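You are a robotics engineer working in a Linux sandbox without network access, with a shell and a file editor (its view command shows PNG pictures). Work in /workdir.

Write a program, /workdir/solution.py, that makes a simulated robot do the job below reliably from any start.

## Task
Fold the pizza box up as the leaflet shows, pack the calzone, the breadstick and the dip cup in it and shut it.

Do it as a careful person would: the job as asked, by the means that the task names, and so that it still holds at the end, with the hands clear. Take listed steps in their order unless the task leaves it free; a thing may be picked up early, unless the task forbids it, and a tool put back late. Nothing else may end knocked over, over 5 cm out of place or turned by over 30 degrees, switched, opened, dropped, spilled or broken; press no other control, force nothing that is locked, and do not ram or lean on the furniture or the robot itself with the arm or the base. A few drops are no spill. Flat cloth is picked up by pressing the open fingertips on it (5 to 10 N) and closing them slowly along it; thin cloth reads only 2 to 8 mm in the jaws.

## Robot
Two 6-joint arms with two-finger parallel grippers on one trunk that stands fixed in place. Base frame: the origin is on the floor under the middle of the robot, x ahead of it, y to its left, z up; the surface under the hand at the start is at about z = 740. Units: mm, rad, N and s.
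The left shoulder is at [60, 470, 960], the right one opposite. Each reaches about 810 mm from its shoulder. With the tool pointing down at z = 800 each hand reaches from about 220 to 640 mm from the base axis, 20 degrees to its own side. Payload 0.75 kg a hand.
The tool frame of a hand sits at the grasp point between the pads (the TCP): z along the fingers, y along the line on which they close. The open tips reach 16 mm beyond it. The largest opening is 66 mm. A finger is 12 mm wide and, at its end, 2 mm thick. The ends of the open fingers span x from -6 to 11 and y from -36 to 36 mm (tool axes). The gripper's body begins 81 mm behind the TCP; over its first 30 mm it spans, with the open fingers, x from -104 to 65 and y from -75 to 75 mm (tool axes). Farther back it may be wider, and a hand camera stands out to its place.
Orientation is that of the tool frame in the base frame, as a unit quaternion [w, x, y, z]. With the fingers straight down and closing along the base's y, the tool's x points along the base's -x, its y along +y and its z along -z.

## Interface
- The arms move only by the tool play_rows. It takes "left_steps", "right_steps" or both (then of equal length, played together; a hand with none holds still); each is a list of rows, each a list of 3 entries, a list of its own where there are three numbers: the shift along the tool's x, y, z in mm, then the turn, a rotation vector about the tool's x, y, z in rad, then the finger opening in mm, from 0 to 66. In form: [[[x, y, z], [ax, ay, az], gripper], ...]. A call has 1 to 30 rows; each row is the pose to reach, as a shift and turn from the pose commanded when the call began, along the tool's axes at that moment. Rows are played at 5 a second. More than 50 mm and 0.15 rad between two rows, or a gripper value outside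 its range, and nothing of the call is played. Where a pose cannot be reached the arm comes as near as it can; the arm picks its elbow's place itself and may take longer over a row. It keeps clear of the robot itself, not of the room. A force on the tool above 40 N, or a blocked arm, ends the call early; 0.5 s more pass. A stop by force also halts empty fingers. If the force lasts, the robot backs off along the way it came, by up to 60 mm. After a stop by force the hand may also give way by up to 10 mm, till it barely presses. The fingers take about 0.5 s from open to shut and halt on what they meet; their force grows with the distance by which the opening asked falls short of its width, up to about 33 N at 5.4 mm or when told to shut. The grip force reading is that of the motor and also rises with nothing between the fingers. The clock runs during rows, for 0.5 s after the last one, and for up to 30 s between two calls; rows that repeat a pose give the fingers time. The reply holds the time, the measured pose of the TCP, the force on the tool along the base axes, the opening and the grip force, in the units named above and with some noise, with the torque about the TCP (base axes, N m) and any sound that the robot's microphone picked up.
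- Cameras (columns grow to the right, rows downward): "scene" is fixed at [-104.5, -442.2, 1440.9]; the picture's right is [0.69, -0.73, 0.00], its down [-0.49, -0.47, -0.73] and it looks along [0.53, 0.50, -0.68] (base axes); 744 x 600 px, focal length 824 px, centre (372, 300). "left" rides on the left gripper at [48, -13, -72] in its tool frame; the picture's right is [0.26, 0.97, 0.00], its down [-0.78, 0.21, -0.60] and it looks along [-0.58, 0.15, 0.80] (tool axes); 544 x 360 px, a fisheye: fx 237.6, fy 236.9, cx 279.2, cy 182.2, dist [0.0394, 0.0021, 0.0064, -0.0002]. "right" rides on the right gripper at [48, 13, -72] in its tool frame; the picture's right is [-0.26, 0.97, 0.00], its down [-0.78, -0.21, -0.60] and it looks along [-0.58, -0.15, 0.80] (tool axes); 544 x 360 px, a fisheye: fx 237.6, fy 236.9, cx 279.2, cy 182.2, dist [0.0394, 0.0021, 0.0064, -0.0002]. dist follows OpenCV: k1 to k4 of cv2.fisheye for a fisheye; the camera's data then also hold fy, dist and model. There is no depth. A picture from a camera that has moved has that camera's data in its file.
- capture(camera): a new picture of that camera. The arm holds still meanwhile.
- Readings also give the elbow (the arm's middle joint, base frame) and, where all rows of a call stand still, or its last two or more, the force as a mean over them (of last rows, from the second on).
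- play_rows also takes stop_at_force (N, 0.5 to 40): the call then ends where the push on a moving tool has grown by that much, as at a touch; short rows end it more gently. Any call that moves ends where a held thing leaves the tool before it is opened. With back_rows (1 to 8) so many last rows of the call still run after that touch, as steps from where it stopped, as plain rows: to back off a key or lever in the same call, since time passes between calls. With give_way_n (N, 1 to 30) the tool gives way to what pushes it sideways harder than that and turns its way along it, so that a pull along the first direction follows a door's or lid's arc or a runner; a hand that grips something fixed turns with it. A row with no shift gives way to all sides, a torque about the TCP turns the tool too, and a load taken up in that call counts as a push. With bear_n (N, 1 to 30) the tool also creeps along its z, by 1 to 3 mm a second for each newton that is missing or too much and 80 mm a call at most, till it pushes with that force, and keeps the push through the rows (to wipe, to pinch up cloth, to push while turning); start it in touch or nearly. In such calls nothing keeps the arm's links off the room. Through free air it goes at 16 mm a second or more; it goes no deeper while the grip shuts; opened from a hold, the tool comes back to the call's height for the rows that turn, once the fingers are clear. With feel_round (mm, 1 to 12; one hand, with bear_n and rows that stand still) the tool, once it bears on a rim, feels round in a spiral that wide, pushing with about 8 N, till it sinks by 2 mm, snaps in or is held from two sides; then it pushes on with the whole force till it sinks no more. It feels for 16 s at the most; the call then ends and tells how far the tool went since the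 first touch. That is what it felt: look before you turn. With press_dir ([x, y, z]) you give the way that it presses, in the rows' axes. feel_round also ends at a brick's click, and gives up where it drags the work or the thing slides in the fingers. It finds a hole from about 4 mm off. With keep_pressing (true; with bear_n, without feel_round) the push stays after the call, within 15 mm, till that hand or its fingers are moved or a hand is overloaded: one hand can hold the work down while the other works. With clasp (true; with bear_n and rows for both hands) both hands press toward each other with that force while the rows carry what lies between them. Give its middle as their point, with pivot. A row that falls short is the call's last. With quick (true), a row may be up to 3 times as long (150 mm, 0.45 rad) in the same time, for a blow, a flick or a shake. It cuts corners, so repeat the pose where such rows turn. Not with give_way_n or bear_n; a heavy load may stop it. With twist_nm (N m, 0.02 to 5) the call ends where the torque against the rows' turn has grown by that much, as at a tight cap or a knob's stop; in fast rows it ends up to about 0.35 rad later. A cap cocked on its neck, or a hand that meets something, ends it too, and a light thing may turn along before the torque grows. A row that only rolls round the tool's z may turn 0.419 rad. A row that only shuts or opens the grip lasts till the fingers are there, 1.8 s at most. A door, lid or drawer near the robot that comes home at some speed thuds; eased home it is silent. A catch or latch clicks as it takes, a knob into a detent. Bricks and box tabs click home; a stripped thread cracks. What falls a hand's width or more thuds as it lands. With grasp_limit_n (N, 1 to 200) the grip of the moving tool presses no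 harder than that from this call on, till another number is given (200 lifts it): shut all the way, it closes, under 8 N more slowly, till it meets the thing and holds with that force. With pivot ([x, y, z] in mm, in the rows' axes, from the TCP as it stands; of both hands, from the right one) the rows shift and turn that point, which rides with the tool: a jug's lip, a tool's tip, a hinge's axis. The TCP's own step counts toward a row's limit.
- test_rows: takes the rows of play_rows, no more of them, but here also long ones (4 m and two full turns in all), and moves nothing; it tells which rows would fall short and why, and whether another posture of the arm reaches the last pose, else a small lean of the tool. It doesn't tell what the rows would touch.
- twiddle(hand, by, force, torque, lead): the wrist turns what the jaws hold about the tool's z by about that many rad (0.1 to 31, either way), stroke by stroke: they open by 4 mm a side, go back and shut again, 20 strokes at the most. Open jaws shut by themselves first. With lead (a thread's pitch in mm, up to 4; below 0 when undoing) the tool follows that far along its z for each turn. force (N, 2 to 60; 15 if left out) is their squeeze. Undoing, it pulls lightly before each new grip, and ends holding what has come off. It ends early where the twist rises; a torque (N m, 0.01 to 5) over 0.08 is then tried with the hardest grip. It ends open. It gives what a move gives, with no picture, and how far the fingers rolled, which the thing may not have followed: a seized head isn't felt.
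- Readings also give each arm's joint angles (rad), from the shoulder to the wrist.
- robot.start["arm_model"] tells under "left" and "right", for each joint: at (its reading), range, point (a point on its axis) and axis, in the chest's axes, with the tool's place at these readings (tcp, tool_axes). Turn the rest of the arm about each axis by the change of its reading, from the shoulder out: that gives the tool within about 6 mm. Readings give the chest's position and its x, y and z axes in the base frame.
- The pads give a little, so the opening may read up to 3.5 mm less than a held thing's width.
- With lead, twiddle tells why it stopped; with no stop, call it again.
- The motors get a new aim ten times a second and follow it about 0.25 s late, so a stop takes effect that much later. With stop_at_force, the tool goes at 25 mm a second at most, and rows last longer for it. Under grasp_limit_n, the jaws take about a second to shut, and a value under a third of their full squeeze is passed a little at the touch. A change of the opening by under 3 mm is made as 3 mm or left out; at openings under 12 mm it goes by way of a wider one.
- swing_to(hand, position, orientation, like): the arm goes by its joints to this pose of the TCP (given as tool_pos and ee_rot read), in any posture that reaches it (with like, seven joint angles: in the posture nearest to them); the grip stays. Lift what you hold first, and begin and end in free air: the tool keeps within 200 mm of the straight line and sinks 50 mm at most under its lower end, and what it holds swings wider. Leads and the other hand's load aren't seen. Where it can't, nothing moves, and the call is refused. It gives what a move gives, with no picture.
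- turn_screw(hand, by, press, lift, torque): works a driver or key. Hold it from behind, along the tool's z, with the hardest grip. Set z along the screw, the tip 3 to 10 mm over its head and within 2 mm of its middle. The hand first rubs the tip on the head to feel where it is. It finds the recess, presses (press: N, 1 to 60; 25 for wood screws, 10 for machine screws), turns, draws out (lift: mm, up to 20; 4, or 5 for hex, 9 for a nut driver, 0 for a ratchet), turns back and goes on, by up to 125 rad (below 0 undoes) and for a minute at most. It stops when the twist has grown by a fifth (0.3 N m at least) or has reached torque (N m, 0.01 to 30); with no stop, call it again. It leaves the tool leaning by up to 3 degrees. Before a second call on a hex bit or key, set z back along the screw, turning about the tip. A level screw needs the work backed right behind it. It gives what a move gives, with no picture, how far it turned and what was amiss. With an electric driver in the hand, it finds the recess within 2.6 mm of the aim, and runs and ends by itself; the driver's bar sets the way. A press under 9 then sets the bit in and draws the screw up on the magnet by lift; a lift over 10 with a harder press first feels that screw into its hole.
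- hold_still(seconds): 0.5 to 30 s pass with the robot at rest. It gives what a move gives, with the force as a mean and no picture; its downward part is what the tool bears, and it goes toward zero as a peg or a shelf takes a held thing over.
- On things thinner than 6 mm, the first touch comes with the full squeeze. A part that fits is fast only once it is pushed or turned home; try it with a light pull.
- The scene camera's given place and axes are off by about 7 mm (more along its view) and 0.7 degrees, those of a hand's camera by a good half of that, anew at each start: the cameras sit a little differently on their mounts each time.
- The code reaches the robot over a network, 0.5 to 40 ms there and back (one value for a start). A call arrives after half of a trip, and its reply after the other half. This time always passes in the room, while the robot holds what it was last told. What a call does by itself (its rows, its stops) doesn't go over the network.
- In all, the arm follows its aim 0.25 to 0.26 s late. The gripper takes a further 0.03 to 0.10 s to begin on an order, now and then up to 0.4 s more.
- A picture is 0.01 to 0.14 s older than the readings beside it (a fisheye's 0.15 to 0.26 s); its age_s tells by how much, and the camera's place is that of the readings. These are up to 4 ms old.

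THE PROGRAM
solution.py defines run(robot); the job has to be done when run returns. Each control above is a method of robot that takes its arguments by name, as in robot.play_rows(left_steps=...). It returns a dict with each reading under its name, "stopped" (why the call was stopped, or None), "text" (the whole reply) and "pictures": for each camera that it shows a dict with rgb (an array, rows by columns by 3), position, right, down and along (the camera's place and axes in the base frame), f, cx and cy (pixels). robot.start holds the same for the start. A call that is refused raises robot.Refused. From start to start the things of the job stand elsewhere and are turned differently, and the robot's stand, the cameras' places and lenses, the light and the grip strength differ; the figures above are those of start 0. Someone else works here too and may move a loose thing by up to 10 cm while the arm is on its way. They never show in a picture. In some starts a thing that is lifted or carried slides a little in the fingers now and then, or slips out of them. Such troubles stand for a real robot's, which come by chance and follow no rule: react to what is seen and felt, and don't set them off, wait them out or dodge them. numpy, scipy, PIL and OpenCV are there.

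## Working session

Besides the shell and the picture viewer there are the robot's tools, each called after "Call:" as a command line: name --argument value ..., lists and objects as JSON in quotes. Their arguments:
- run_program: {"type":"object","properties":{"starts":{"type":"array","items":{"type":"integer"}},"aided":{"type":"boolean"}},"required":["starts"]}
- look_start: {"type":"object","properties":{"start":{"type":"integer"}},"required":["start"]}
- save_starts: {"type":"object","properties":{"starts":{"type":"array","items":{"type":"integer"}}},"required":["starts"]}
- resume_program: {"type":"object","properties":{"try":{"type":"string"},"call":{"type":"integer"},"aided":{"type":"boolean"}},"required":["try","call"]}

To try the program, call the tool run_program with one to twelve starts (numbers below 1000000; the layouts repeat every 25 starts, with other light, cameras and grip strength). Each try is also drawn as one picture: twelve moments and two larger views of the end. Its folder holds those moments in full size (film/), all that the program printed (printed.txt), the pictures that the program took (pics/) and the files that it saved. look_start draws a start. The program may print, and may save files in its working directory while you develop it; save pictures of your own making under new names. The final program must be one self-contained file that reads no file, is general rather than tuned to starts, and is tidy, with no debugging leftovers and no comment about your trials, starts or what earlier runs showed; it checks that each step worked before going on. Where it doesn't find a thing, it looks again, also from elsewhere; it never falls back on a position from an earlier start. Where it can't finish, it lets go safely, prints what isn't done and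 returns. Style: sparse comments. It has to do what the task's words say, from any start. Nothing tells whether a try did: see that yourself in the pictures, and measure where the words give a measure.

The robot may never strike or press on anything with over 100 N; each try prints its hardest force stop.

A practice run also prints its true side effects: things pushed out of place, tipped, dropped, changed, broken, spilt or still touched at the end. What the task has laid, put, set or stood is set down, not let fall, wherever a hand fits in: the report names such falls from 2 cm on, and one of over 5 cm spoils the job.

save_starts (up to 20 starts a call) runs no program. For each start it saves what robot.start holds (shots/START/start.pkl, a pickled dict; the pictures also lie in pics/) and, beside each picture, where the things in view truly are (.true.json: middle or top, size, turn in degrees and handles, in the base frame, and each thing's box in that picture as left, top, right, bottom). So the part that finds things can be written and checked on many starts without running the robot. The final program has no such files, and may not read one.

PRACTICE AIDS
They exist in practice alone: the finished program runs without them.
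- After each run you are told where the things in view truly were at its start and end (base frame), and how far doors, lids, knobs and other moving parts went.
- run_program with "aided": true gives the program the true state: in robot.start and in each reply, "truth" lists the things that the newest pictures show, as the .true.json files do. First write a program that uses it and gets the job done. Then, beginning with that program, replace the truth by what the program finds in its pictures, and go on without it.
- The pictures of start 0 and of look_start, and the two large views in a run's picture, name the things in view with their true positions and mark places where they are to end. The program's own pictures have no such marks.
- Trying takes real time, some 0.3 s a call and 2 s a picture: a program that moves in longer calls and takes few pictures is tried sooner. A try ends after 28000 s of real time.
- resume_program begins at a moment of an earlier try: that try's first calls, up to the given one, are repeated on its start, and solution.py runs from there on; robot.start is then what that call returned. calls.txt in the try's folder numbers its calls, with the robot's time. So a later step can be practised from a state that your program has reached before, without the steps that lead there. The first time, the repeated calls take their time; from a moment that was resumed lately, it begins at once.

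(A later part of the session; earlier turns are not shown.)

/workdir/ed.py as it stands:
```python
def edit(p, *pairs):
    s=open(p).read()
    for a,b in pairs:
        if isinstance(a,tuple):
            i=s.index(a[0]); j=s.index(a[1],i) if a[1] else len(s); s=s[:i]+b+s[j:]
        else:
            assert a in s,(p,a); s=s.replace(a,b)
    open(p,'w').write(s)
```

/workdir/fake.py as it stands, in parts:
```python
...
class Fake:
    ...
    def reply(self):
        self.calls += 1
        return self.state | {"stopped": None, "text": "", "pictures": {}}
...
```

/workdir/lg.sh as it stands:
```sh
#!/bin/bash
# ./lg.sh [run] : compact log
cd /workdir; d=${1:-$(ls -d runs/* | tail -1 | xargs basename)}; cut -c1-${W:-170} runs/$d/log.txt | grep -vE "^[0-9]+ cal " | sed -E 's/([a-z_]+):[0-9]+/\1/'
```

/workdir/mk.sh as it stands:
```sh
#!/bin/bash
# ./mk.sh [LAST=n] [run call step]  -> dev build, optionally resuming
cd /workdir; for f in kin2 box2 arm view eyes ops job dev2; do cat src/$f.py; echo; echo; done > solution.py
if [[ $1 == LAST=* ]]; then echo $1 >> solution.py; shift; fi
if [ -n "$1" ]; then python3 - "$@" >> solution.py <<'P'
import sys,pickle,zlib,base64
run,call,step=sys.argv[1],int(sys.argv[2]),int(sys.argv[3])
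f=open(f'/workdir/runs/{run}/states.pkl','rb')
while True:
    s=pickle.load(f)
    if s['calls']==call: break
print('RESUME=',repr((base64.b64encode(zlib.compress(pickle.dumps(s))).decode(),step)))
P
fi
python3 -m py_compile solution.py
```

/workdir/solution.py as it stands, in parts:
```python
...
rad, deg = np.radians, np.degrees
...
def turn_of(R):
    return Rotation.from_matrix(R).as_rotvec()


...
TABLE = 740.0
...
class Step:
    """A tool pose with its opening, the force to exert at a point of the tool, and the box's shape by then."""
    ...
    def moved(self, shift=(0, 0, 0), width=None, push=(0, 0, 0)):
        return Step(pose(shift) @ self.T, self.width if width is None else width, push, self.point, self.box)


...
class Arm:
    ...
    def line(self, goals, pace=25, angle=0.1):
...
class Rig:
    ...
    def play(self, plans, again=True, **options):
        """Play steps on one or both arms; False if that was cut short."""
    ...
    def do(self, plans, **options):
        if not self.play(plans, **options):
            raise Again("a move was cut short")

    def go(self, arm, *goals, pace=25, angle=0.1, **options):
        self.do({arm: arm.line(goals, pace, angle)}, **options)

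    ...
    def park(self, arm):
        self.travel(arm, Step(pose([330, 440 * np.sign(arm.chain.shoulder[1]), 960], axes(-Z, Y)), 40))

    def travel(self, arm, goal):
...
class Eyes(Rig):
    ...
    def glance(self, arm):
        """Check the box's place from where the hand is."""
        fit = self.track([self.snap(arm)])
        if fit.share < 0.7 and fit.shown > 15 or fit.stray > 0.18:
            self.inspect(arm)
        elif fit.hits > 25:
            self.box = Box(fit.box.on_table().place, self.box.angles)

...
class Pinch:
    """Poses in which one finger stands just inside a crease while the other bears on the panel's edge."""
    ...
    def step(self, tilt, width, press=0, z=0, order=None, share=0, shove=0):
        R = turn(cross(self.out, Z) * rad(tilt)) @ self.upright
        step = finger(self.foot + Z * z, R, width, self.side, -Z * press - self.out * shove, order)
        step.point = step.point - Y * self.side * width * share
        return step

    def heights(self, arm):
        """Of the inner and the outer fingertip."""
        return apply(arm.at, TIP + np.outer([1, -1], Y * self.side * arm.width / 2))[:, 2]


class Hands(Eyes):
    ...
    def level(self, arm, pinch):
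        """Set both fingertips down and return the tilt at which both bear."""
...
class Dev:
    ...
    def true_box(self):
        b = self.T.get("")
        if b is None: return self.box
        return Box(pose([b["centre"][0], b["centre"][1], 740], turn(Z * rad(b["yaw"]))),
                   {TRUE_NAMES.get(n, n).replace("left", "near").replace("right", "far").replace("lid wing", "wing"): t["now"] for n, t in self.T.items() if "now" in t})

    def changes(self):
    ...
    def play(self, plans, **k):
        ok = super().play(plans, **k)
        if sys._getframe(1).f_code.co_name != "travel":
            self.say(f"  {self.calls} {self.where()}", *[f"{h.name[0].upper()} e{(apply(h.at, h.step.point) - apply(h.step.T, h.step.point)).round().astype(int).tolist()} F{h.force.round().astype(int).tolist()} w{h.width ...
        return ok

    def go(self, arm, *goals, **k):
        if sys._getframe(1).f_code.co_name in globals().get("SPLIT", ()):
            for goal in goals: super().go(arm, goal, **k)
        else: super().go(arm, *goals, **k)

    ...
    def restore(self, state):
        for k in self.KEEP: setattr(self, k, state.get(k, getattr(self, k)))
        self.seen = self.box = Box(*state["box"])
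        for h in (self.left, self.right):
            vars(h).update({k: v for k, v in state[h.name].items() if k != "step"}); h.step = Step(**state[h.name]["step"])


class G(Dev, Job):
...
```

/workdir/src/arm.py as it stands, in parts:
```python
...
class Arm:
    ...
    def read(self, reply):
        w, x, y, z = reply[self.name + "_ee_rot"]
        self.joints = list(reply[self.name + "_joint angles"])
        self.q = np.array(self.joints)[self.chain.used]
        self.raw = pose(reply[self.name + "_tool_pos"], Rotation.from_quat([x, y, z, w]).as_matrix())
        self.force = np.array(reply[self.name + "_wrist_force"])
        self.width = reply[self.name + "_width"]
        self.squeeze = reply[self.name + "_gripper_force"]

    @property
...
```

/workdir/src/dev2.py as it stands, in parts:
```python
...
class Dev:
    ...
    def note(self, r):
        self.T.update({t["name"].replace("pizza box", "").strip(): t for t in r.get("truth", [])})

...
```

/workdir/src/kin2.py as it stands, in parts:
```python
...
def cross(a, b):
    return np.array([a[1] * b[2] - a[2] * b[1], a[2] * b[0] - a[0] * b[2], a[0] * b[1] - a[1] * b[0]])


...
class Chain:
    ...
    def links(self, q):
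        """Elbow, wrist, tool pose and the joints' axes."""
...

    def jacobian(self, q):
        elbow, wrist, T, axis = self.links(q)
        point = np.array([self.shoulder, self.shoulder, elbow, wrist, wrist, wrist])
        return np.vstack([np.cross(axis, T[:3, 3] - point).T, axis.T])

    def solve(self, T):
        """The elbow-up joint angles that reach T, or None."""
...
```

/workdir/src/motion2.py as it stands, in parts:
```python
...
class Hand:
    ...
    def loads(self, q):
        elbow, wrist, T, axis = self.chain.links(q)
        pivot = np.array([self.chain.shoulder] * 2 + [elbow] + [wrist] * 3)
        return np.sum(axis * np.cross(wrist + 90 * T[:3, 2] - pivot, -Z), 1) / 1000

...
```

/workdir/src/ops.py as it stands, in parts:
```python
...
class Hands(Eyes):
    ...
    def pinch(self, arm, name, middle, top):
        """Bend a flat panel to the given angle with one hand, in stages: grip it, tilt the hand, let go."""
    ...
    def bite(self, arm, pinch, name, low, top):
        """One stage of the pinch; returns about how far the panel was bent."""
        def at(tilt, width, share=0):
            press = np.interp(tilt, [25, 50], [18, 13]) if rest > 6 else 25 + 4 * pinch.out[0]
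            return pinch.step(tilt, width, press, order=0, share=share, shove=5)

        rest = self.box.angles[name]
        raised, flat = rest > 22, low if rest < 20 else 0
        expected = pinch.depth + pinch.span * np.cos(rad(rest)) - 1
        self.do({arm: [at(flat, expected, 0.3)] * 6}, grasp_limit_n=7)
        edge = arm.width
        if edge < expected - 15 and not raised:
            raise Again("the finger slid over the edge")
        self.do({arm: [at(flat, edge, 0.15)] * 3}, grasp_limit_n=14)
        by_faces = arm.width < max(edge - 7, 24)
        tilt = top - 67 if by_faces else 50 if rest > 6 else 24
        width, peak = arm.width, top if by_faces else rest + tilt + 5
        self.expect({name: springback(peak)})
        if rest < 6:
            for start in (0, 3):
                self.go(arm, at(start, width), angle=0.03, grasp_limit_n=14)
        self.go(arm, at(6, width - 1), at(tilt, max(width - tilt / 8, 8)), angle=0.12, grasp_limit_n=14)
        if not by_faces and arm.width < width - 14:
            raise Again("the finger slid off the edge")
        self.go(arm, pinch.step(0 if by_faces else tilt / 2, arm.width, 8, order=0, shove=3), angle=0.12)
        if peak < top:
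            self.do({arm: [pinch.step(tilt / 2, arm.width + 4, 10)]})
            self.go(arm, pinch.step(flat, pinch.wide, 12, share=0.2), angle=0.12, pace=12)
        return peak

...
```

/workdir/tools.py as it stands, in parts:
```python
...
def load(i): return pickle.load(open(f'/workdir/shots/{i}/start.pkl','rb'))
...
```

```bash
cd /workdir; cat src/dev2.py; cat src/e41.py; ls runs | tail -12; W=150 ./lg.sh 091_start21 | grep -nE "==|slid|Again|STUCK|wing" | head -80
```

```text
import pickle, sys, time
np.set_printoptions(suppress=True, precision=1, linewidth=200)
TRUE_NAMES = {"front wall": "front", "wall top": "top", "inner wall": "inner", "back wall": "back", "lid flap": "flap"}
SHORT = {name: "".join(w[0] for w in name.split()) if " " in name else name[:2] for name in CREASES}


class Dev:
    """Logging and comparison with the truth; not part of the final program."""

    def __init__(self, robot):
        self.T, self._old, self.views, self.calls, self.t0 = {}, {}, [], 0, time.time()
        self.file = open("log.txt", "w", buffering=1)
        super().__init__(robot)
        self.note(robot.start); self.changes()

    def say(self, *a):
        print(*a, file=self.file)

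    def note(self, r):
        self.T.update({t["name"].replace("pizza box", "").strip(): t for t in r.get("truth", [])})

    def true_box(self):
        b = self.T.get("")
        if b is None: return self.box
        return Box(pose([b["centre"][0], b["centre"][1], 740], turn(Z * rad(b["yaw"]))),
                   {TRUE_NAMES.get(n, n).replace("left", "near").replace("right", "far").replace("lid wing", "wing"): t["now"] for n, t in self.T.items() if "now" in t})

    def changes(self):
        if "" not in self.T: return ""
        b = self.true_box()
        now = {"@": f"{b.place[0, 3]:.0f},{b.place[1, 3]:.0f},{b.yaw:.0f}" + (f" tilt{self.T['']['tilt']}" if self.T[""]["tilt"] else "")} | {SHORT[n]: f"{a + 0:.0f}".replace("-0", "0") for n, a in b.angles.items() if n != "base"}
        for n in ("calzone", "breadstick", "dip cup", "serving board"):
            if n in self.T: now[n[:3]] = str([int(v) for v in self.T[n]["centre"]] + [int(self.T[n]["yaw"]), int(self.T[n]["tilt"])]).replace(" ", "")
        old, self._old = self._old, now
        return " ".join(f"{k}={v}" for k, v in now.items() if old.get(k, "0") != v)

    def where(self):
        f, names = sys._getframe(2), []
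        while f and len(names) < 1:
            if f.f_code.co_name not in ("go", "do", "grip", "play", "rise", "take", "where", "snap", "view", "travel", "approach", "track", "<lambda>", "recover", "anchor"): names.append(f"{f.f_code.co_name}:{f.f_lineno}")
            f = f.f_back
        return "<".join(names)

    def take(self, r):
        super().take(r)
        self.note(r); self.calls += 1
        if r["stopped"]: self.say("  STOP", self.where(), str(r["stopped"])[:110], self.left.force.round(), self.right.force.round())
        odd = {key: v for key, v in r.items() if "reach" in key or "hear" in key}
        if odd: self.say("  ODD", str(odd)[:160])

    def play(self, plans, **k):
        ok = super().play(plans, **k)
        if sys._getframe(1).f_code.co_name != "travel":
            self.say(f"  {self.calls} {self.where()}", *[f"{h.name[0].upper()} e{(apply(h.at, h.step.point) - apply(h.step.T, h.step.point)).round().astype(int).tolist()} F{h.force.round().astype(int).tolist()} w{h.width:.1f}/{h.squeeze:.0f}".replace(", ", ",") for h in plans], self.changes())
        return ok

    def go(self, arm, *goals, **k):
        if sys._getframe(1).f_code.co_name in globals().get("SPLIT", ()):
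            for goal in goals: super().go(arm, goal, **k)
        else: super().go(arm, *goals, **k)

    def snap(self, arm):
        if self.calls > globals().get("MAXCALL", 9999): raise SystemExit
        r = self.robot.capture(camera=arm.name); self.note(r); self.calls += 1
        v = View(r["pictures"][arm.name], arm, self.other(arm))
        o = self.other(arm)
        v.log = dict(call=self.calls, where=self.where(), hand=arm.name, lens=v.lens | {"rgb": cv2.imencode(".png", v.lens["rgb"])[1]},
                     arms={h.name: dict(q=h.q, raw=h.raw, width=h.width, offset=h.offset, mount=h.mount) for h in (arm, o)},
                     box=(self.box.place, dict(self.box.angles)), true=(self.true_box().place, self.true_box().angles), T=dict(self.T), fixed=dict(self.fixed), tracks=[])
        with open("views.pkl", "ab") as f: pickle.dump(v.log, f)
        return v

    def compare(self, box, names=()):
        t = self.true_box()
        return f"d={(box.place[:2, 3] - t.place[:2, 3]).round().astype(int).tolist()} {box.yaw - t.yaw:.0f} ".replace(", ", ",") + " ".join(f"{SHORT[n]}={box.angles[n]:.0f}/{t.angles[n]:.0f}" for n in CREASES if n in names or abs(box.angles[n] - t.angles[n]) > 7)

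    def track(self, views, creases={}, shift=4, yaw=1.5):
        fit, view = super().track(views, creases, shift, yaw), views[-1]
        with open("views.pkl", "ab") as f: pickle.dump(dict(track=(self.calls, creases, shift, yaw)), f)
        self.say(f"{self.calls} {self.where()} {view.arm.name[0]} {fit.hits}/{fit.shown} s{100 * fit.stray:.0f}", self.compare(fit.box, [n for n in creases if creases[n] > 10]))
        return fit

    def adjust(self, sights):
        m = super().adjust(sights)
        self.last_adjust = f"{len(sights)} misfit {m:.1f} " + self.compare(self.box)
        self.say(self.calls, "cal", sights[-1][0].arm.name[0], sights[-1][1].hits, self.last_adjust)
        return m

    def calibrate(self):
        super().calibrate()
        for h in (self.left, self.right): self.say(h.name, (h.offset * 100).round(1).tolist(), h.mount[:3].round(1).tolist(), deg(h.mount[3:]).round(1).tolist())
        self.say("edge", self.edge)
        pickle.dump(self.bare, open("bare.pkl", "wb"))
        print("cal", self.last_adjust, "edge", self.edge)

    def find_food(self, view, *a):
        found = super().find_food(view, *a)
        self.say(self.calls, "food", *[f"{n[:3]} d={(it.foot - [*self.T[n]['centre'][:2], self.T[n]['foot_top_z'][0]]).round(1).tolist()} h={(it.heading - self.T[n]['yaw'] + 90) % 180 - 90:.0f} m{it.misfit:.2f}" if n in self.T else n for n, it in found.items()])
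        return found

    def until(self, what, done, act, look, tries=5):
        def logged():
            if self.calls > globals().get("MAXCALL", 9999): raise SystemExit
            self.say("==", what, "call", self.calls, "t", int(time.time() - self.t0))
            self.save()
            try:
                act()
            except Stuck as e:
                self.say("!!", type(e).__name__, e); print("!!", self.calls, what, e)
                raise
        super().until(what, done, logged, look, tries)

    def plan(self, arm, ways, steps_of, what, *a, **k):
        way = super().plan(arm, ways, steps_of, what, *a, **k)
        self.say("  plan", what, [w for w in (way if isinstance(way, tuple) else [way]) if np.ndim(w) < 2])
        return way

    def withdraw(self):
        self.say("!! withdraw", sys.exc_info()[1])
        super().withdraw()

    def drag(self, goal, *a):
        self.say("== drag to", goal[:2, 3].round(), "call", self.calls)
        try:
            super().drag(goal, *a)
        except Stuck as e:
            self.say("!!", type(e).__name__, e)
            raise

    def carry(self, goal, *a):
        self.say("== carry to", goal[:2, 3].round(), a[0].name, a[1], "call", self.calls)
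        try:
            super().carry(goal, *a)
        except Stuck as e:
            self.say("!!", type(e).__name__, e)
            raise

    KEEP = "tall packed bare edge things loose fixed card_yellow ideal behind clicks calls T".split()

    def save(self):
        state = {k: getattr(self, k) for k in self.KEEP} | {"box": (self.box.place, self.box.angles)}
        for h in (self.left, self.right):
            state[h.name] = {k: v for k, v in vars(h).items() if k not in ("chain", "step")} | {"step": vars(h.step) | {"box": None}}
        with open("states.pkl", "ab") as f: pickle.dump(state, f)

    def restore(self, state):
        for k in self.KEEP: setattr(self, k, state.get(k, getattr(self, k)))
        self.seen = self.box = Box(*state["box"])
        for h in (self.left, self.right):
            vars(h).update({k: v for k, v in state[h.name].items() if k != "step"}); h.step = Step(**state[h.name]["step"])


class G(Dev, Job):
    pass


def run(robot, state=None, first=0, last=99):
    if "RESUME" in globals():
        import base64, zlib
        state, first = pickle.loads(zlib.decompress(base64.b64decode(RESUME[0]))), RESUME[1]
        robot.start.setdefault("pictures", {})
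        for h in ("left", "right"): robot.start["pictures"].setdefault(h, {"position": np.zeros(3)})
    g = G(robot)
    import cProfile; prof = cProfile.Profile()
    if "PROFILE" in globals(): prof.enable()
    if state: g.restore(state); g.changes()
    try:
        for i, (step, what) in list(enumerate(STEPS))[first:globals().get("LAST", 99)]:
            g.say("######", i, what, "call", g.calls)
            if i: g.save()
            trouble = g.attempt(step)
            if trouble: raise Stuck(trouble)
        g.withdraw()
        print("ALL DONE")
    except (Stuck, SystemExit) as e:
        print("STUCK in", what, e); g.say("STUCK", e)
    g._old = {}
    if "PROFILE" in globals(): prof.disable(); prof.dump_stats("prof.out")
    print(g.calls, "calls", int(time.time() - g.t0), "s", g.changes())
def run(robot):
    import base64, zlib
    state = pickle.loads(zlib.decompress(base64.b64decode(RESUME[0])))
    robot.start.setdefault("pictures", {})
    for h in ("left", "right"): robot.start["pictures"].setdefault(h, {"position": np.zeros(3)})
    g = G(robot); g.restore(state); g.changes(); arm = g.left; name = "far wing"
    for way, dlow, grip, wait, press in TESTS:
        g.park(g.right)
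        p = Pinch(g.box, name, *way); g.travel(arm, p.step(0, p.wide, z=70)); g.glance(arm); p = Pinch(g.box, name, *way)
        low = g.level(arm, p) + dlow
        at = lambda tilt, width, share=0: p.step(tilt, width, press, order=0, share=share, shove=5)
        g.do({arm: [at(low, p.depth + p.span - 1, 0.3)] * 6}, grasp_limit_n=7); w = arm.width
        out = [f"{way} {dlow} {grip} {wait} {press} low {low:.1f} w{w:.0f} h{(p.heights(arm) - TABLE).round(1)}"]
        g.do({arm: [at(low, w, 0.15)] * wait}, grasp_limit_n=grip)
        for t in (0, 3, 6, 12, 24):
            g.do({arm: arm.line([at(t, w - t / 8)], angle=0.12)}, grasp_limit_n=grip)
            out.append(f"|{t}: w{arm.width:.0f}/{arm.squeeze:.0f} h{(p.heights(arm) - TABLE).round(1)} {g.true_box().angles[name]:.0f}")
            if arm.width < w - 14 or t == 6 and SHORTT: break
        print(*out)
        if arm.width > w - 14: g.go(arm, at(0, arm.width), angle=0.12)
        free = Step(arm.at, min(66, arm.width + 5)); g.play({arm: [free]})
        g.go(arm, free.moved(Z * 9), p.step(0, p.wide, z=12), p.step(0, p.wide, z=75))
089_start20
090_start21
091_start20
091_start21
091_start23
091_start26
091_start29
091_start30
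091_start39
091_start40
091_start45
091_start49
7:== drag to [385. 215.] call 41
8:  plan slide the box [(0, -175)]
9:  plan slide the box [(0, 45)]
18:== drag to [385. 215.] call 52
19:  plan slide the box [(0, -115)]
20:  plan slide the box [(0, 200)]
29:== fold the near side call 65 t 182
56:== fold the far side call 94 t 244
84:== fold the near side call 126 t 307
101:!! Again a move was cut short
107:== fold the far side call 152 t 373
125:== fold the near back ear call 171 t 424
132:== fold the far back ear call 181 t 472
139:== fold the near front ear call 190 t 514
152:== fold the far front ear call 204 t 561
166:== fold the front call 218 t 611
183:== crease the wall's top call 236 t 660
187:== carry to [375. 265.] left near side call 238
196:== crease the wall's top call 250 t 693
208:== carry to [375. 135.] left near side call 265
216:== roll the inner wall over call 274 t 751
233:== carry to [385. 100.] left near side call 290
241:== lock the inner wall call 301 t 825
248:###### 5 the wings and the flap call 310
249:== fold the near wing call 310 t 846
250:  plan lift the near wing [245, -7, 1]
288:== fold the far wing call 352 t 944
289:  plan lift the far wing [245, 7, -1]
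302:!! Again the finger slid off the edge
306:== fold the far wing call 371 t 979
307:  plan lift the far wing [245, 7, -1]
320:!! Again the finger slid off the edge
324:== fold the far wing call 390 t 1012
325:  plan lift the far wing [245, 7, -1]
338:!! Again the finger slid off the edge
342:== fold the far wing call 409 t 1047
343:  plan lift the far wing [245, 7, -1]
356:!! Again the finger slid off the edge
360:== fold the far wing call 428 t 1080
361:  plan lift the far wing [245, 7, -1]
374:!! Again the finger slid off the edge
378:== fold the far wing call 447 t 1113
379:  plan lift the far wing [245, 7, -1]
392:!! Again the finger slid off the edge
396:== fold the far wing call 466 t 1147
397:  plan lift the far wing [245, 7, -1]
410:!! Again the finger slid off the edge
414:== fold the far wing call 485 t 1180
415:  plan lift the far wing [245, 7, -1]
448:== fold the flap call 521 t 1260
488:== fold the near wing call 564 t 1360
489:  plan fold the near wing [225]
499:== fold the near wing call 578 t 1411
505:== fold the far wing call 588 t 1451
512:== fold the back call 597 t 1488
520:== fold the back call 609 t 1542
533:== carry to [385. 100.] left near side call 626
544:== pack the dip cup call 642 t 1643
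559:== pack the calzone call 661 t 1677
574:== pack the breadstick call 678 t 1704
591:== shut the lid call 699 t 1734
```

```bash
cd /workdir; W=150 ./lg.sh 091_start21 | sed -n '288,323p;414,432p'
```

```text
== fold the far wing call 352 t 944
  plan lift the far wing [245, 7, -1]
354 glance l 99/110 s0 d=[-4,2] 0 
  355 level L e[-1,1,1] F[1,0,3] w61.8/0 
  356 level L e[-1,1,1] F[-2,0,20] w59.2/1 
  357 level L e[-2,0,2] F[-4,1,21] w59.9/0 
  358 level L e[-2,0,0] F[2,-1,14] w60.3/0 
  359 bite L e[1,0,0] F[16,-3,25] w53.6/8 @=399,100,1
  360 bite L e[-1,0,0] F[-2,2,28] w53.6/13 
  361 bite L e[-1,0,0] F[10,-2,26] w53.6/13 fw=2
  362 bite L e[-1,0,0] F[12,-2,24] w53.6/12 fw=6
  363 bite L e[-16,-1,-9] F[-5,-1,21] w0.0/6 @=403,101,0 fw=0
  364 pinch L e[2,0,2] F[4,-1,5] w5.2/0 
  365 pinch L e[-1,0,0] F[0,0,-6] w59.9/0 @=399,100,2
!! Again the finger slid off the edge
  366 back_off L e[0,0,1] F[-2,1,0] w65.9/0 
  367 back_off L e[0,1,0] F[2,-1,-5] w65.9/0 
371 inspect l 176/176 s0 d=[-2,2] -0 fw=-0/0
== fold the far wing call 371 t 979
  plan lift the far wing [245, 7, -1]
373 glance l 99/109 s0 d=[-4,3] -1 
  374 level L e[-1,-1,0] F[1,-1,3] w59.9/0 
  375 level L e[-2,0,1] F[-5,1,21] w59.9/1 
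  376 level L e[-1,0,2] F[-8,2,18] w59.6/0 @=400,100,1
  377 level L e[-1,-1,0] F[5,-1,15] w59.6/0 
  378 bite L e[1,-1,0] F[14,-4,24] w51.8/6 
  379 bite L e[0,-1,0] F[8,-2,28] w51.4/13 
  380 bite L e[0,-1,-1] F[12,-3,24] w51.4/13 fw=3
  381 bite L e[0,-1,0] F[12,-3,26] w51.4/12 fw=6
  382 bite L e[-8,-2,-3] F[1,-3,27] w30.3/0 @=400,101,1 fw=0
  383 pinch L e[0,0,2] F[2,-1,-2] w35.1/0 @=399,100,2
  384 pinch L e[-1,0,0] F[0,0,-6] w60.3/0 
!! Again the finger slid off the edge
  385 back_off L e[-1,0,1] F[4,-1,-2] w65.9/0 
  386 back_off L e[-1,0,0] F[1,-1,-4] w65.9/0 
390 inspect l 176/176 s0 d=[-3,1] 0 fw=-0/0
== fold the far wing call 485 t 1180
  plan lift the far wing [245, 7, -1]
487 glance l 99/108 s0 d=[-4,2] -0 
  488 level L e[-1,1,0] F[0,0,3] w59.9/0 
  489 level L e[-1,1,1] F[0,0,19] w59.9/0 
  490 level L e[-1,1,2] F[-6,2,17] w59.6/0 
  491 level L e[-1,1,0] F[7,-2,12] w59.6/0 
  492 bite L e[1,1,0] F[15,-2,24] w51.4/8 
  493 bite L e[0,0,0] F[5,1,26] w51.4/13 
  494 bite L e[0,0,0] F[12,-2,25] w51.4/12 fw=5
  495 bite L e[0,0,0] F[11,-1,25] w51.1/12 fw=9
  496 bite L e[0,0,1] F[9,-3,26] w49.6/12 fw=35
  497 bite L e[-2,1,0] F[-2,2,10] w41.8/6 @=398,101,5 fw=17
  498 bite L e[1,1,0] F[6,-2,10] w45.1/0 @=397,100,5 fw=13
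  499 bite L e[-3,1,0] F[-6,2,17] w59.9/1 @=396,99,6
  500 bite L e[-6,0,-1] F[2,1,19] w40.7/8 @=397,99,6
  501 bite L e[-2,0,0] F[12,-1,16] w40.3/12 fw=14
  502 bite L e[-2,-2,2] F[-1,1,25] w38.9/13 fw=66
  503 bite L e[-1,-1,2] F[-5,2,15] w37.7/12 fw=42
```

```bash
cd /workdir; cat > src/e42.py <<'E'
def run(robot):
    import base64, zlib
    state = pickle.loads(zlib.decompress(base64.b64decode(RESUME[0])))
    robot.start.setdefault("pictures", {})
    for h in ("left", "right"): robot.start["pictures"].setdefault(h, {"position": np.zeros(3)})
    g = G(robot); g.restore(state); g.changes(); arm = g.left; name = "far wing"
    for way, grip, press, tilts, angle in TESTS:
        g.park(g.right)
        p = Pinch(g.box, name, *way); g.travel(arm, p.step(0, p.wide, z=70)); g.glance(arm); p = Pinch(g.box, name, *way)
        low = g.level(arm, p)
        at = lambda tilt, width, share=0: p.step(tilt, width, press, order=0, share=share, shove=5)
        g.do({arm: [at(low, p.depth + p.span - 1, 0.3)] * 6}, grasp_limit_n=7); w = arm.width
        out = [f"{way} {grip} {press} low {low:.1f} w{w:.0f} h{(p.heights(arm) - TABLE).round(1)}"]
        g.do({arm: [at(low, w, 0.15)] * 3}, grasp_limit_n=grip)
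        for t in tilts:
            g.do({arm: arm.line([at(t, w - t / 8)], angle=0.03 if t < 4 else angle)}, grasp_limit_n=grip)
            e = deg(turn_of(arm.at[:3, :3] @ arm.step.T[:3, :3].T))
            out.append(f"\n |{t}: w{arm.width:.0f}/{arm.squeeze:.0f} h{(p.heights(arm) - TABLE).round(1)} e{e.round(1)} q{arm.q[3:].round(2).tolist()} {g.true_box().angles[name]:.0f}")
            if arm.width < w - 14: break
        print(*out)
        if arm.width > w - 14: return
        free = Step(arm.at, min(66, arm.width + 5)); g.play({arm: [free]})
        g.go(arm, free.moved(Z * 9), p.step(0, p.wide, z=12), p.step(0, p.wide, z=75))
E
./mk.sh 091_start21 352 5; cat src/e42.py >> solution.py; echo 'TESTS=[((245,7,-1),14,29,(0,3,6,9,12,18,24),0.03)]*3' >> solution.py
```

```text
(no output)
```

Call:
resume_program --try "runs/091_start21" --call 352 --aided true

```text
start 21: the program ran to its end; ended at 880 s after 47 calls; force stops 1, the hardest at 40 N; side effects: none; picture: runs/092_start21/film.png
truly, at the start (base frame, mm): pizza box middle [436.0, 244.0, 741.0], turned -33.0 degrees; calzone middle [571.0, -77.0, 761.0], turned 101.0 degrees; pizza box inside top [437.0, 246.0, 743.0], turned -33.0 degrees; breadstick middle [486.0, -83.0, 760.0], turned 88.0 degrees; dip cup middle [407.0, -88.0, 762.0], turned 104.0 degrees; serving board middle [486.0, -83.0, 745.0], turned 94.0 degrees; pizza box front wall middle [371.0, 146.0, 741.0], turned to -0.0 degrees (shut 90.0, open 0.0); pizza box left front ear middle [277.0, 208.0, 741.0], turned to -0.0 degrees (shut 90.0, open 0.0); pizza box left side middle [342.0, 306.0, 741.0], turned to 0.0 degrees (shut 90.0, open 0.0); pizza box wall top middle [355.0, 122.0, 741.0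], turned to -0.0 degrees (shut 90.0, open 0.0); pizza box inner wall middle [340.0, 98.0, 741.0], turned to 0.0 degrees (shut 90.0, open 0.0); pizza box right front ear middle [465.0, 85.0, 741.0], turned to -0.0 degrees (shut 90.0, open 0.0); pizza box right side middle [529.0, 183.0, 741.0], turned to 0.0 degrees (shut 90.0, open 0.0); pizza box back wall middle [500.0, 342.0, 741.0], turned to -0.0 degrees (shut 90.0, open 0.0); pizza box left back ear middle [406.0, 403.0, 741.0], turned to 0.0 degrees (shut 90.0, open 0.0); pizza box right back ear middle [593.0, 280.0, 741.0], turned to 0.0 degrees (shut 90.0, open 0.0)
truly, at the end (base frame, mm): pizza box middle [398.0, 100.0, 742.0], turned 2.0 degrees; calzone middle [571.0, -77.0, 761.0], turned 101.0 degrees; pizza box inside top [398.0, 102.0, 743.0], turned 2.0 degrees; breadstick middle [486.0, -83.0, 760.0], turned 88.0 degrees; dip cup middle [406.0, -88.0, 762.0], turned 102.0 degrees; pizza box right lid wing middle [492.0, 336.0, 742.0], turned to 0.1 degrees (shut 90.0, open 0.0); pizza box lid middle [391.0, 329.0, 741.0], turned to 0.0 degrees (shut 90.0, open 0.0); pizza box lid flap middle [387.0, 436.0, 742.0], turned to 0.2 degrees (shut 90.0, open 0.0); pizza box right back ear middle [453.0, 193.0, 767.0], turned to 83.3 degrees (shut 90.0, open 0.0); pizza box back wall middle [394.0, 217.0, 741.0], turned to -0.0 degrees (shut 90.0, open 0.0); pizza box left lid wing middle [297.0, 329.0, 758.0], turned to 54.3 degrees (shut 90.0, open 0.0); pizza box left back ear middle [337.0, 189.0, 767.0], turned to 83.5 degrees (shut 90.0, open 0.0); pizza box right side middle [485.0, 103.0, 767.0], turned to 90.1 degrees (shut 90.0, open 0.0); pizza box left side middle [312.0, 97.0, 767.0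], turned to 90.2 degrees (shut 90.0, open 0.0); leaflet middle [808.0, 237.0, 873.0], turned -90.0 degrees; pizza box wall top middle [401.0, 11.0, 792.0], turned to 90.7 degrees (shut 90.0, open 0.0)
truly, parts that move: pizza box front wall turns from 90 (shut) to 0 (open) degrees: -0 at the start, -4.6 to 90.5 on the way, 89.4 at the end; pizza box left front ear turns from 90 (shut) to 0 (open) degrees: -0 at the start, -78.3 to 143.9 on the way, 89.6 at the end; pizza box left side turns from 90 (shut) to 0 (open) degrees: 0 at the start, 0 to 162.4 on the way, 90.2 at the end; pizza box wall top turns from 90 (shut) to 0 (open) degrees: -0 at the start, -0.1 to 97 on the way, 90.7 at the end; pizza box inner wall turns from 90 (shut) to 0 (open) degrees: 0 at the start, 0 to 110.3 on the way, 88.5 at the end; pizza box right front ear turns from 90 (shut) to 0 (open) degrees: -0 at the start, -76.8 to 142.7 on the way, 89.6 at the end; pizza box right side turns from 90 (shut) to 0 (open) degrees: 0 at the start, 0 to 162.5 on the way, 90.1 at the end; pizza box back wall turns from 90 (shut) to 0 (open) degrees: -0 at the start, -1.9 to 0.4 on the way, -0 at the end
(245, 7, -1) 14 29 low -1.9 w53 h[3.  1.4] 
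 |0: w53/13 h[3.1 2.8] e[-0.2  0.4  0.2] q[-0.11, 0.87, -1.12] 2 
 |3: w53/13 h[3.3 5.4] e[-0.1  0.7  0.3] q[-0.14, 0.81, -1.08] 6 
 |6: w52/12 h[3.5 8.3] e[0.1 0.7 0.2] q[-0.19, 0.74, -1.02] 9 
 |9: w52/13 h[ 3.3 11.2] e[-0.3  0.4  0.2] q[-0.23, 0.67, -0.97] 13 
 |12: w27/2 h[3.3 8.2] e[0.5 1.9 0.2] q[-0.29, 0.62, -0.89] 0
(245, 7, -1) 14 29 low -2.2 w51 h[2.9 0.9] 
 |0: w51/13 h[3.1 2.9] e[-0.4  0.1  0.4] q[-0.11, 0.86, -1.11] 3 
 |3: w51/13 h[3.3 5.6] e[-0.3  0.4  0.5] q[-0.14, 0.8, -1.07] 6 
 |6: w51/12 h[3.4 8.5] e[-0.3  0.2  0.4] q[-0.19, 0.73, -1.01] 10 
 |9: w37/0 h[3.3 8.4] e[0.2 1.  0.5] q[-0.24, 0.67, -0.95] 0
(245, 7, -1) 14 29 low -2.4 w51 h[3.2 1.2] 
 |0: w51/13 h[3.2 3.3] e[-0.3 -0.1  0.4] q[-0.11, 0.85, -1.1] 3 
 |3: w50/12 h[3.1 5.5] e[-0.4  0.3  0.4] q[-0.14, 0.79, -1.06] 6 
 |6: w50/12 h[3.6 8.7] e[-0.4  0.2  0.3] q[-0.19, 0.72, -1.01] 10 
 |9: w50/12 h[ 3.4 11. ] e[-0.2  0.2  0.4] q[-0.24, 0.66, -0.95] 14 
 |12: w21/2 h[3.3 7. ] e[0.5 1.8 0.3] q[-0.3, 0.61, -0.87] 0
```

```bash
cd /workdir; sed -i 's/for way, grip, press, tilts, angle in TESTS/for way, grip, shove, press, tilts, angle in TESTS/; s/shove=5/shove=shove/; s/{way} {grip} {press}/{way} {grip} {shove} {press}/; s/ q{arm.q\[3:\].round(2).tolist()}/ F{arm.force.round()} @{g.true_box().place[:2,3].round()}/' src/e42.py
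./mk.sh 091_start21 352 5; cat src/e42.py >> solution.py; echo 'TESTS=[((245,7,-1),g,s,29,(0,3,9,15,24),0.1) for g,s in ((17,5),(14,9),(17,9),(21,9))]' >> solution.py
```

```text
(no output)
```

Call:
resume_program --try "runs/091_start21" --call 352 --aided true

```text
start 21: the program ran to its end; ended at 878 s after 44 calls; force stops 0; side effects: wp box lid is still touched; wp box right dust is still touched; picture: runs/093_start21/film.png
truly, at the start (base frame, mm): pizza box middle [436.0, 244.0, 741.0], turned -33.0 degrees; calzone middle [571.0, -77.0, 761.0], turned 101.0 degrees; pizza box inside top [437.0, 246.0, 743.0], turned -33.0 degrees; breadstick middle [486.0, -83.0, 760.0], turned 88.0 degrees; dip cup middle [407.0, -88.0, 762.0], turned 104.0 degrees; serving board middle [486.0, -83.0, 745.0], turned 94.0 degrees; pizza box front wall middle [371.0, 146.0, 741.0], turned to -0.0 degrees (shut 90.0, open 0.0); pizza box left front ear middle [277.0, 208.0, 741.0], turned to -0.0 degrees (shut 90.0, open 0.0); pizza box left side middle [342.0, 306.0, 741.0], turned to 0.0 degrees (shut 90.0, open 0.0); pizza box wall top middle [355.0, 122.0, 741.0], turned to -0.0 degrees (shut 90.0, open 0.0); pizza box inner wall middle [340.0, 98.0, 741.0], turned to 0.0 degrees (shut 90.0, open 0.0); pizza box right front ear middle [465.0, 85.0, 741.0], turned to -0.0 degrees (shut 90.0, open 0.0); pizza box right side middle [529.0, 183.0, 741.0], turned to 0.0 degrees (shut 90.0, open 0.0); pizza box back wall middle [500.0, 342.0, 741.0], turned to -0.0 degrees (shut 90.0, open 0.0); pizza box left back ear middle [406.0, 403.0, 741.0], turned to 0.0 degrees (shut 90.0, open 0.0); pizza box right back ear middle [593.0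, 280.0, 741.0], turned to 0.0 degrees (shut 90.0, open 0.0)
truly, at the end (base frame, mm): pizza box middle [404.0, 100.0, 742.0], turned 1.0 degrees; calzone middle [571.0, -77.0, 761.0], turned 101.0 degrees; pizza box inside top [404.0, 102.0, 743.0], turned 1.0 degrees; breadstick middle [486.0, -83.0, 760.0], turned 88.0 degrees; dip cup middle [406.0, -88.0, 762.0], turned 102.0 degrees; pizza box right lid wing middle [498.0, 335.0, 753.0], turned to 34.6 degrees (shut 90.0, open 0.0); pizza box lid middle [400.0, 329.0, 741.0], turned to 0.0 degrees (shut 90.0, open 0.0); pizza box lid flap middle [397.0, 437.0, 742.0], turned to 0.2 degrees (shut 90.0, open 0.0); pizza box right back ear middle [461.0, 193.0, 767.0], turned to 83.3 degrees (shut 90.0, open 0.0); pizza box back wall middle [402.0, 217.0, 742.0], turned to -0.0 degrees (shut 90.0, open 0.0); pizza box left lid wing middle [306.0, 330.0, 758.0], turned to 54.2 degrees (shut 90.0, open 0.0); pizza box left back ear middle [344.0, 190.0, 767.0], turned to 83.5 degrees (shut 90.0, open 0.0); pizza box right side middle [491.0, 102.0, 767.0], turned to 90.1 degrees (shut 90.0, open 0.0); pizza box left side middle [318.0, 98.0, 767.0], turned to 90.2 degrees (shut 90.0, open 0.0); pizza box right front ear middle [463.0, 13.0, 767.0], turned to 89.6 degrees (shut 90.0, open 0.0); leaflet middle [808.0, 237.0, 873.0], turned -90.0 degrees
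truly, parts that move: pizza box front wall turns from 90 (shut) to 0 (open) degrees: -0 at the start, -0 to 89.4 on the way, 89.4 at the end; pizza box left front ear turns from 90 (shut) to 0 (open) degrees: -0 at the start, -0 to -0 on the way, -0 at the end; pizza box left side turns from 90 (shut) to 0 (open) degrees: 0 at the start, 0 to 90.2 on the way, 90.2 at the end; pizza box wall top turns from 90 (shut) to 0 (open) degrees: -0 at the start, -0 to 90.7 on the way, 90.7 at the end; pizza box inner wall turns from 90 (shut) to 0 (open) degrees: 0 at the start, 0 to 88.5 on the way, 88.5 at the end; pizza box right front ear turns from 90 (shut) to 0 (open) degrees: -0 at the start, -0 to 89.6 on the way, 89.6 at the end; pizza box right side turns from 90 (shut) to 0 (open) degrees: 0 at the start, 0 to 90.1 on the way, 90.1 at the end; pizza box back wall turns from 90 (shut) to 0 (open) degrees: -0 at the start, -0 to 0.1 on the way, -0 at the end
(245, 7, -1) 17 5 29 low -2.3 w53 h[3.1 1.3] 
 |0: w53/16 h[3.1 2.8] e[-0.3  0.4  0.6] F[11. -3. 26.] @[399. 100.] 3 
 |3: w53/16 h[3.2 5.7] e[-0.3  0.4  0.7] F[12. -2. 26.] @[399. 100.] 7 
 |9: w52/14 h[ 3.2 11. ] e[-0.1  0.4  0.7] F[13. -3. 25.] @[399. 100.] 12 
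 |15: w0/3 h[3.5 3.6] e[0.6 2.2 0.3] F[-5.  1. 25.] @[404. 101.] 1
(245, 7, -1) 14 9 29 low -2.0 w52 h[3.1 1. ] 
 |0: w51/12 h[3.  2.3] e[-0.2  0.8  0.7] F[16. -2. 25.] @[402. 100.] 3 
 |3: w51/12 h[3.  5.3] e[-0.3  0.4  0.6] F[15. -2. 26.] @[402. 100.] 7 
 |9: w51/13 h[ 3.4 11.1] e[-0.3  0.4  0.5] F[17. -3. 24.] @[402. 100.] 14 
 |15: w0/4 h[3.5 3.5] e[0.8 2.8 0.5] F[-9.  3. 31.] @[406. 100.] 1
(245, 7, -1) 17 9 29 low -2.4 w53 h[3.1 0.7] 
 |0: w52/16 h[3.1 2.8] e[-0.2  0.3  0.6] F[16. -3. 25.] @[404. 100.] 4 
 |3: w52/15 h[3.  5.2] e[-0.4  0.5  0.5] F[16. -1. 27.] @[404. 100.] 8 
 |9: w52/16 h[ 3.3 11.2] e[-0.1  0.3  0.6] F[15. -2. 26.] @[404. 100.] 16 
 |15: w51/14 h[ 3.9 16.6] e[-0.1  0.6  0.6] F[14. -4. 27.] @[404. 100.] 23 
 |24: w50/16 h[ 3.8 24. ] e[0.1 0.3 0.7] F[12. -2. 28.] @[404. 100.] 35
```

```bash
cd /workdir; for d in runs/08[5-8]_start* runs/091_start*; do grep -E "^== fold|^!! " $d/log.txt | awk '/^== fold/{sub(/ call.*/,""); cur=$0; n[cur]++} /^!! /{print cur " :: " $0}'; done | sort | uniq -c | sort -rn | head -20; ls -d runs/08[5-8]_start* runs/091_start* | wc -l
```

```text
     48 == fold the back :: !! NoWay the right arm finds no way to pack the calzone
     36 == fold the front :: !! NoWay the right arm finds no way to raise the front wall
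     35 == fold the near front ear :: !! Again the fingers missed the card
     30 == fold the far wing :: !! Again the finger slid off the edge
     25 == fold the back :: !! withdraw None
     18 == fold the near side :: !! Again a move was cut short
     13 == fold the front :: !! NoWay the right arm finds no way to roll the inner wall over
      7 == fold the near wing :: !! Again the finger slid off the edge
      7 == fold the far front ear :: !! NoWay the left arm finds no way to turn the far front ear in
      6 == fold the front :: !! withdraw could not fold the front
      6 == fold the front :: !! NoWay the left arm finds no way to grip the near side
      6 == fold the back :: !! withdraw could not pack the calzone
      5 == fold the near front ear :: !! withdraw could not fold the near front ear
      5 == fold the far side :: !! Again a move was cut short
      5 == fold the back :: !! Again the calzone slipped out
      4 == fold the flap :: !! Again the finger slid off the edge
      3 == fold the near side :: !! Again the finger slid off the edge
      3 == fold the flap :: !! Again the finger slid over the edge
      3 == fold the back :: !! withdraw could not fold the back
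      3 == fold the back :: !! withdraw cannot see the dip cup
34
```

```bash
cd /workdir; echo; python3 - <<'P'
import glob, json
zs=set()
for f in glob.glob('shots/*/*.true.json')+glob.glob('shots/*/pics/*.true.json'):
    d=json.load(open(f))
    L=d if isinstance(d,list) else d.get('things',d)
    for t in L:
        if isinstance(t,dict) and t.get('name')=='pizza box': zs.add(round(t['centre'][2]))
print(zs)
P
ls v | head -30
```

```text
Ears: 
{741, 742}
0.png
081_start10.png
081_start13.png
1.png
2.png
3.png
a.png
avg.npy
b.png
fits.pkl
k.npz
m0.png
m1.png
m2.png
```

```bash
cd /workdir; python3 - <<'P'
from ed import edit
edit('src/kin2.py', ('''    def jacobian(self, q):
        elbow, wrist, T, axis = self.links(q)
        point = np.array([self.shoulder, self.shoulder, elbow, wrist, wrist, wrist])
        return np.vstack([np.cross(axis, T[:3, 3] - point).T, axis.T])

''', ''))
edit('src/arm.py', ('''        self.squeeze = reply[self.name + "_gripper_force"]
''', ''))
edit('src/dev2.py', ('''        self.note(r); self.calls += 1
        if r["stopped"]''', '''        self.note(r); self.calls += 1
        for h in (self.left, self.right): h.squeeze = r[h.name + "_gripper_force"]
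        if r["stopped"]'''))
edit('src/ops.py', ('''            return pinch.step(tilt, width, press, order=0, share=share, shove=5)

        rest = self.box.angles[name]
''', '''            return pinch.step(tilt, width, press, order=0, share=share, shove=5 + 4 * firm)

        rest = self.box.angles[name]
        firm = rest < 6 and pinch.out[0] > 0.5
        squeeze = 14 + 3 * firm
'''), ('''        self.do({arm: [at(flat, edge, 0.15)] * 3}, grasp_limit_n=14)''', '''        self.do({arm: [at(flat, edge, 0.15)] * 3}, grasp_limit_n=squeeze)'''),
('''                self.go(arm, at(start, width), angle=0.03, grasp_limit_n=14)
        self.go(arm, at(6, width - 1), at(tilt, max(width - tilt / 8, 8)), angle=0.12, grasp_limit_n=14)''',
'''                self.go(arm, at(start, width), angle=0.03)
        self.go(arm, at(6, width - 1), at(tilt, max(width - tilt / 8, 8)), angle=0.12)'''))
P
grep -n "grasp_limit_n" src/ops.py src/job.py; python3 -m pyflakes --version 2>&1 | head -1
cat > fin.sh <<'E'
#!/bin/bash
cd /workdir; python3 - <<'P'
parts = [open(f'src/{n}.py').read().strip('\n') for n in 'kin2 box2 arm view eyes ops job main'.split()]
open('solution.py', 'w').write('\n\n\n'.join(parts) + '\n')
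P
python3 -m py_compile solution.py; wc solution.py
E
chmod +x fin.sh; ./fin.sh
python3 - <<'P'
import ast, re, collections
src=open('/workdir/solution.py').read(); t=ast.parse(src)
names=collections.Counter()
for n in ast.walk(t):
    if isinstance(n,ast.Name) and isinstance(n.ctx,ast.Load): names[n.id]+=1
    if isinstance(n,ast.Attribute) and isinstance(n.ctx,ast.Load): names[n.attr]+=1
for n in ast.walk(t):
    if isinstance(n,(ast.FunctionDef,ast.ClassDef)) and not names[n.name] and not n.name.startswith('__'): print('unused def',n.name)
    if isinstance(n,ast.Attribute) and isinstance(n.ctx,ast.Store) and not names[n.attr]: print('unused attr',n.attr)
    if isinstance(n,ast.Name) and isinstance(n.ctx,ast.Store) and not names[n.id] and n.id!='_': print('unused name',n.id)
    if isinstance(n,ast.FunctionDef):
        loads={m.id for m in ast.walk(n) if isinstance(m,ast.Name) and isinstance(m.ctx,ast.Load)}
        for a in n.args.args:
            if a.arg not in loads and a.arg!='self': print('unused arg',n.name,a.arg)
        for m in ast.walk(n):
            if isinstance(m,ast.Name) and isinstance(m.ctx,ast.Store) and m.id not in loads and m.id!='_': print('unused local',n.name,m.id)
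print(max(len(l) for l in src.splitlines()), sum(len(l)>130 for l in src.splitlines()))
P
```

```text
src/ops.py:102:        self.grip(arm, 0, grasp_limit_n=force)
src/ops.py:210:        self.do({arm: [at(flat, expected, 0.3)] * 6}, grasp_limit_n=7)
src/ops.py:214:        self.do({arm: [at(flat, edge, 0.15)] * 3}, grasp_limit_n=squeeze)
src/ops.py:430:            self.go(arm, *path[:-1], pace=10, grasp_limit_n=200)
src/ops.py:431:            self.do({arm: [path[-1].moved(width=0, push=-Z * 5)] * 4}, grasp_limit_n=9)
src/ops.py:434:        self.do({arm: [low.moved(width=0)] * 4, other: [other.step.moved(push=-Z * 13)]}, grasp_limit_n=200)
src/ops.py:541:        self.grip(arm, 0, 4, grasp_limit_n=4)
src/ops.py:552:        self.go(arm, put.moved(Z * 25), away, pace=15, grasp_limit_n=200)
src/job.py:17:            self.play({arm: [Step(arm.at, arm.width)] + [step] * 2}, grasp_limit_n=200)
python3.13: No module named pyflakes
 1835 11723 94587 solution.py
unused def run
144 13
```

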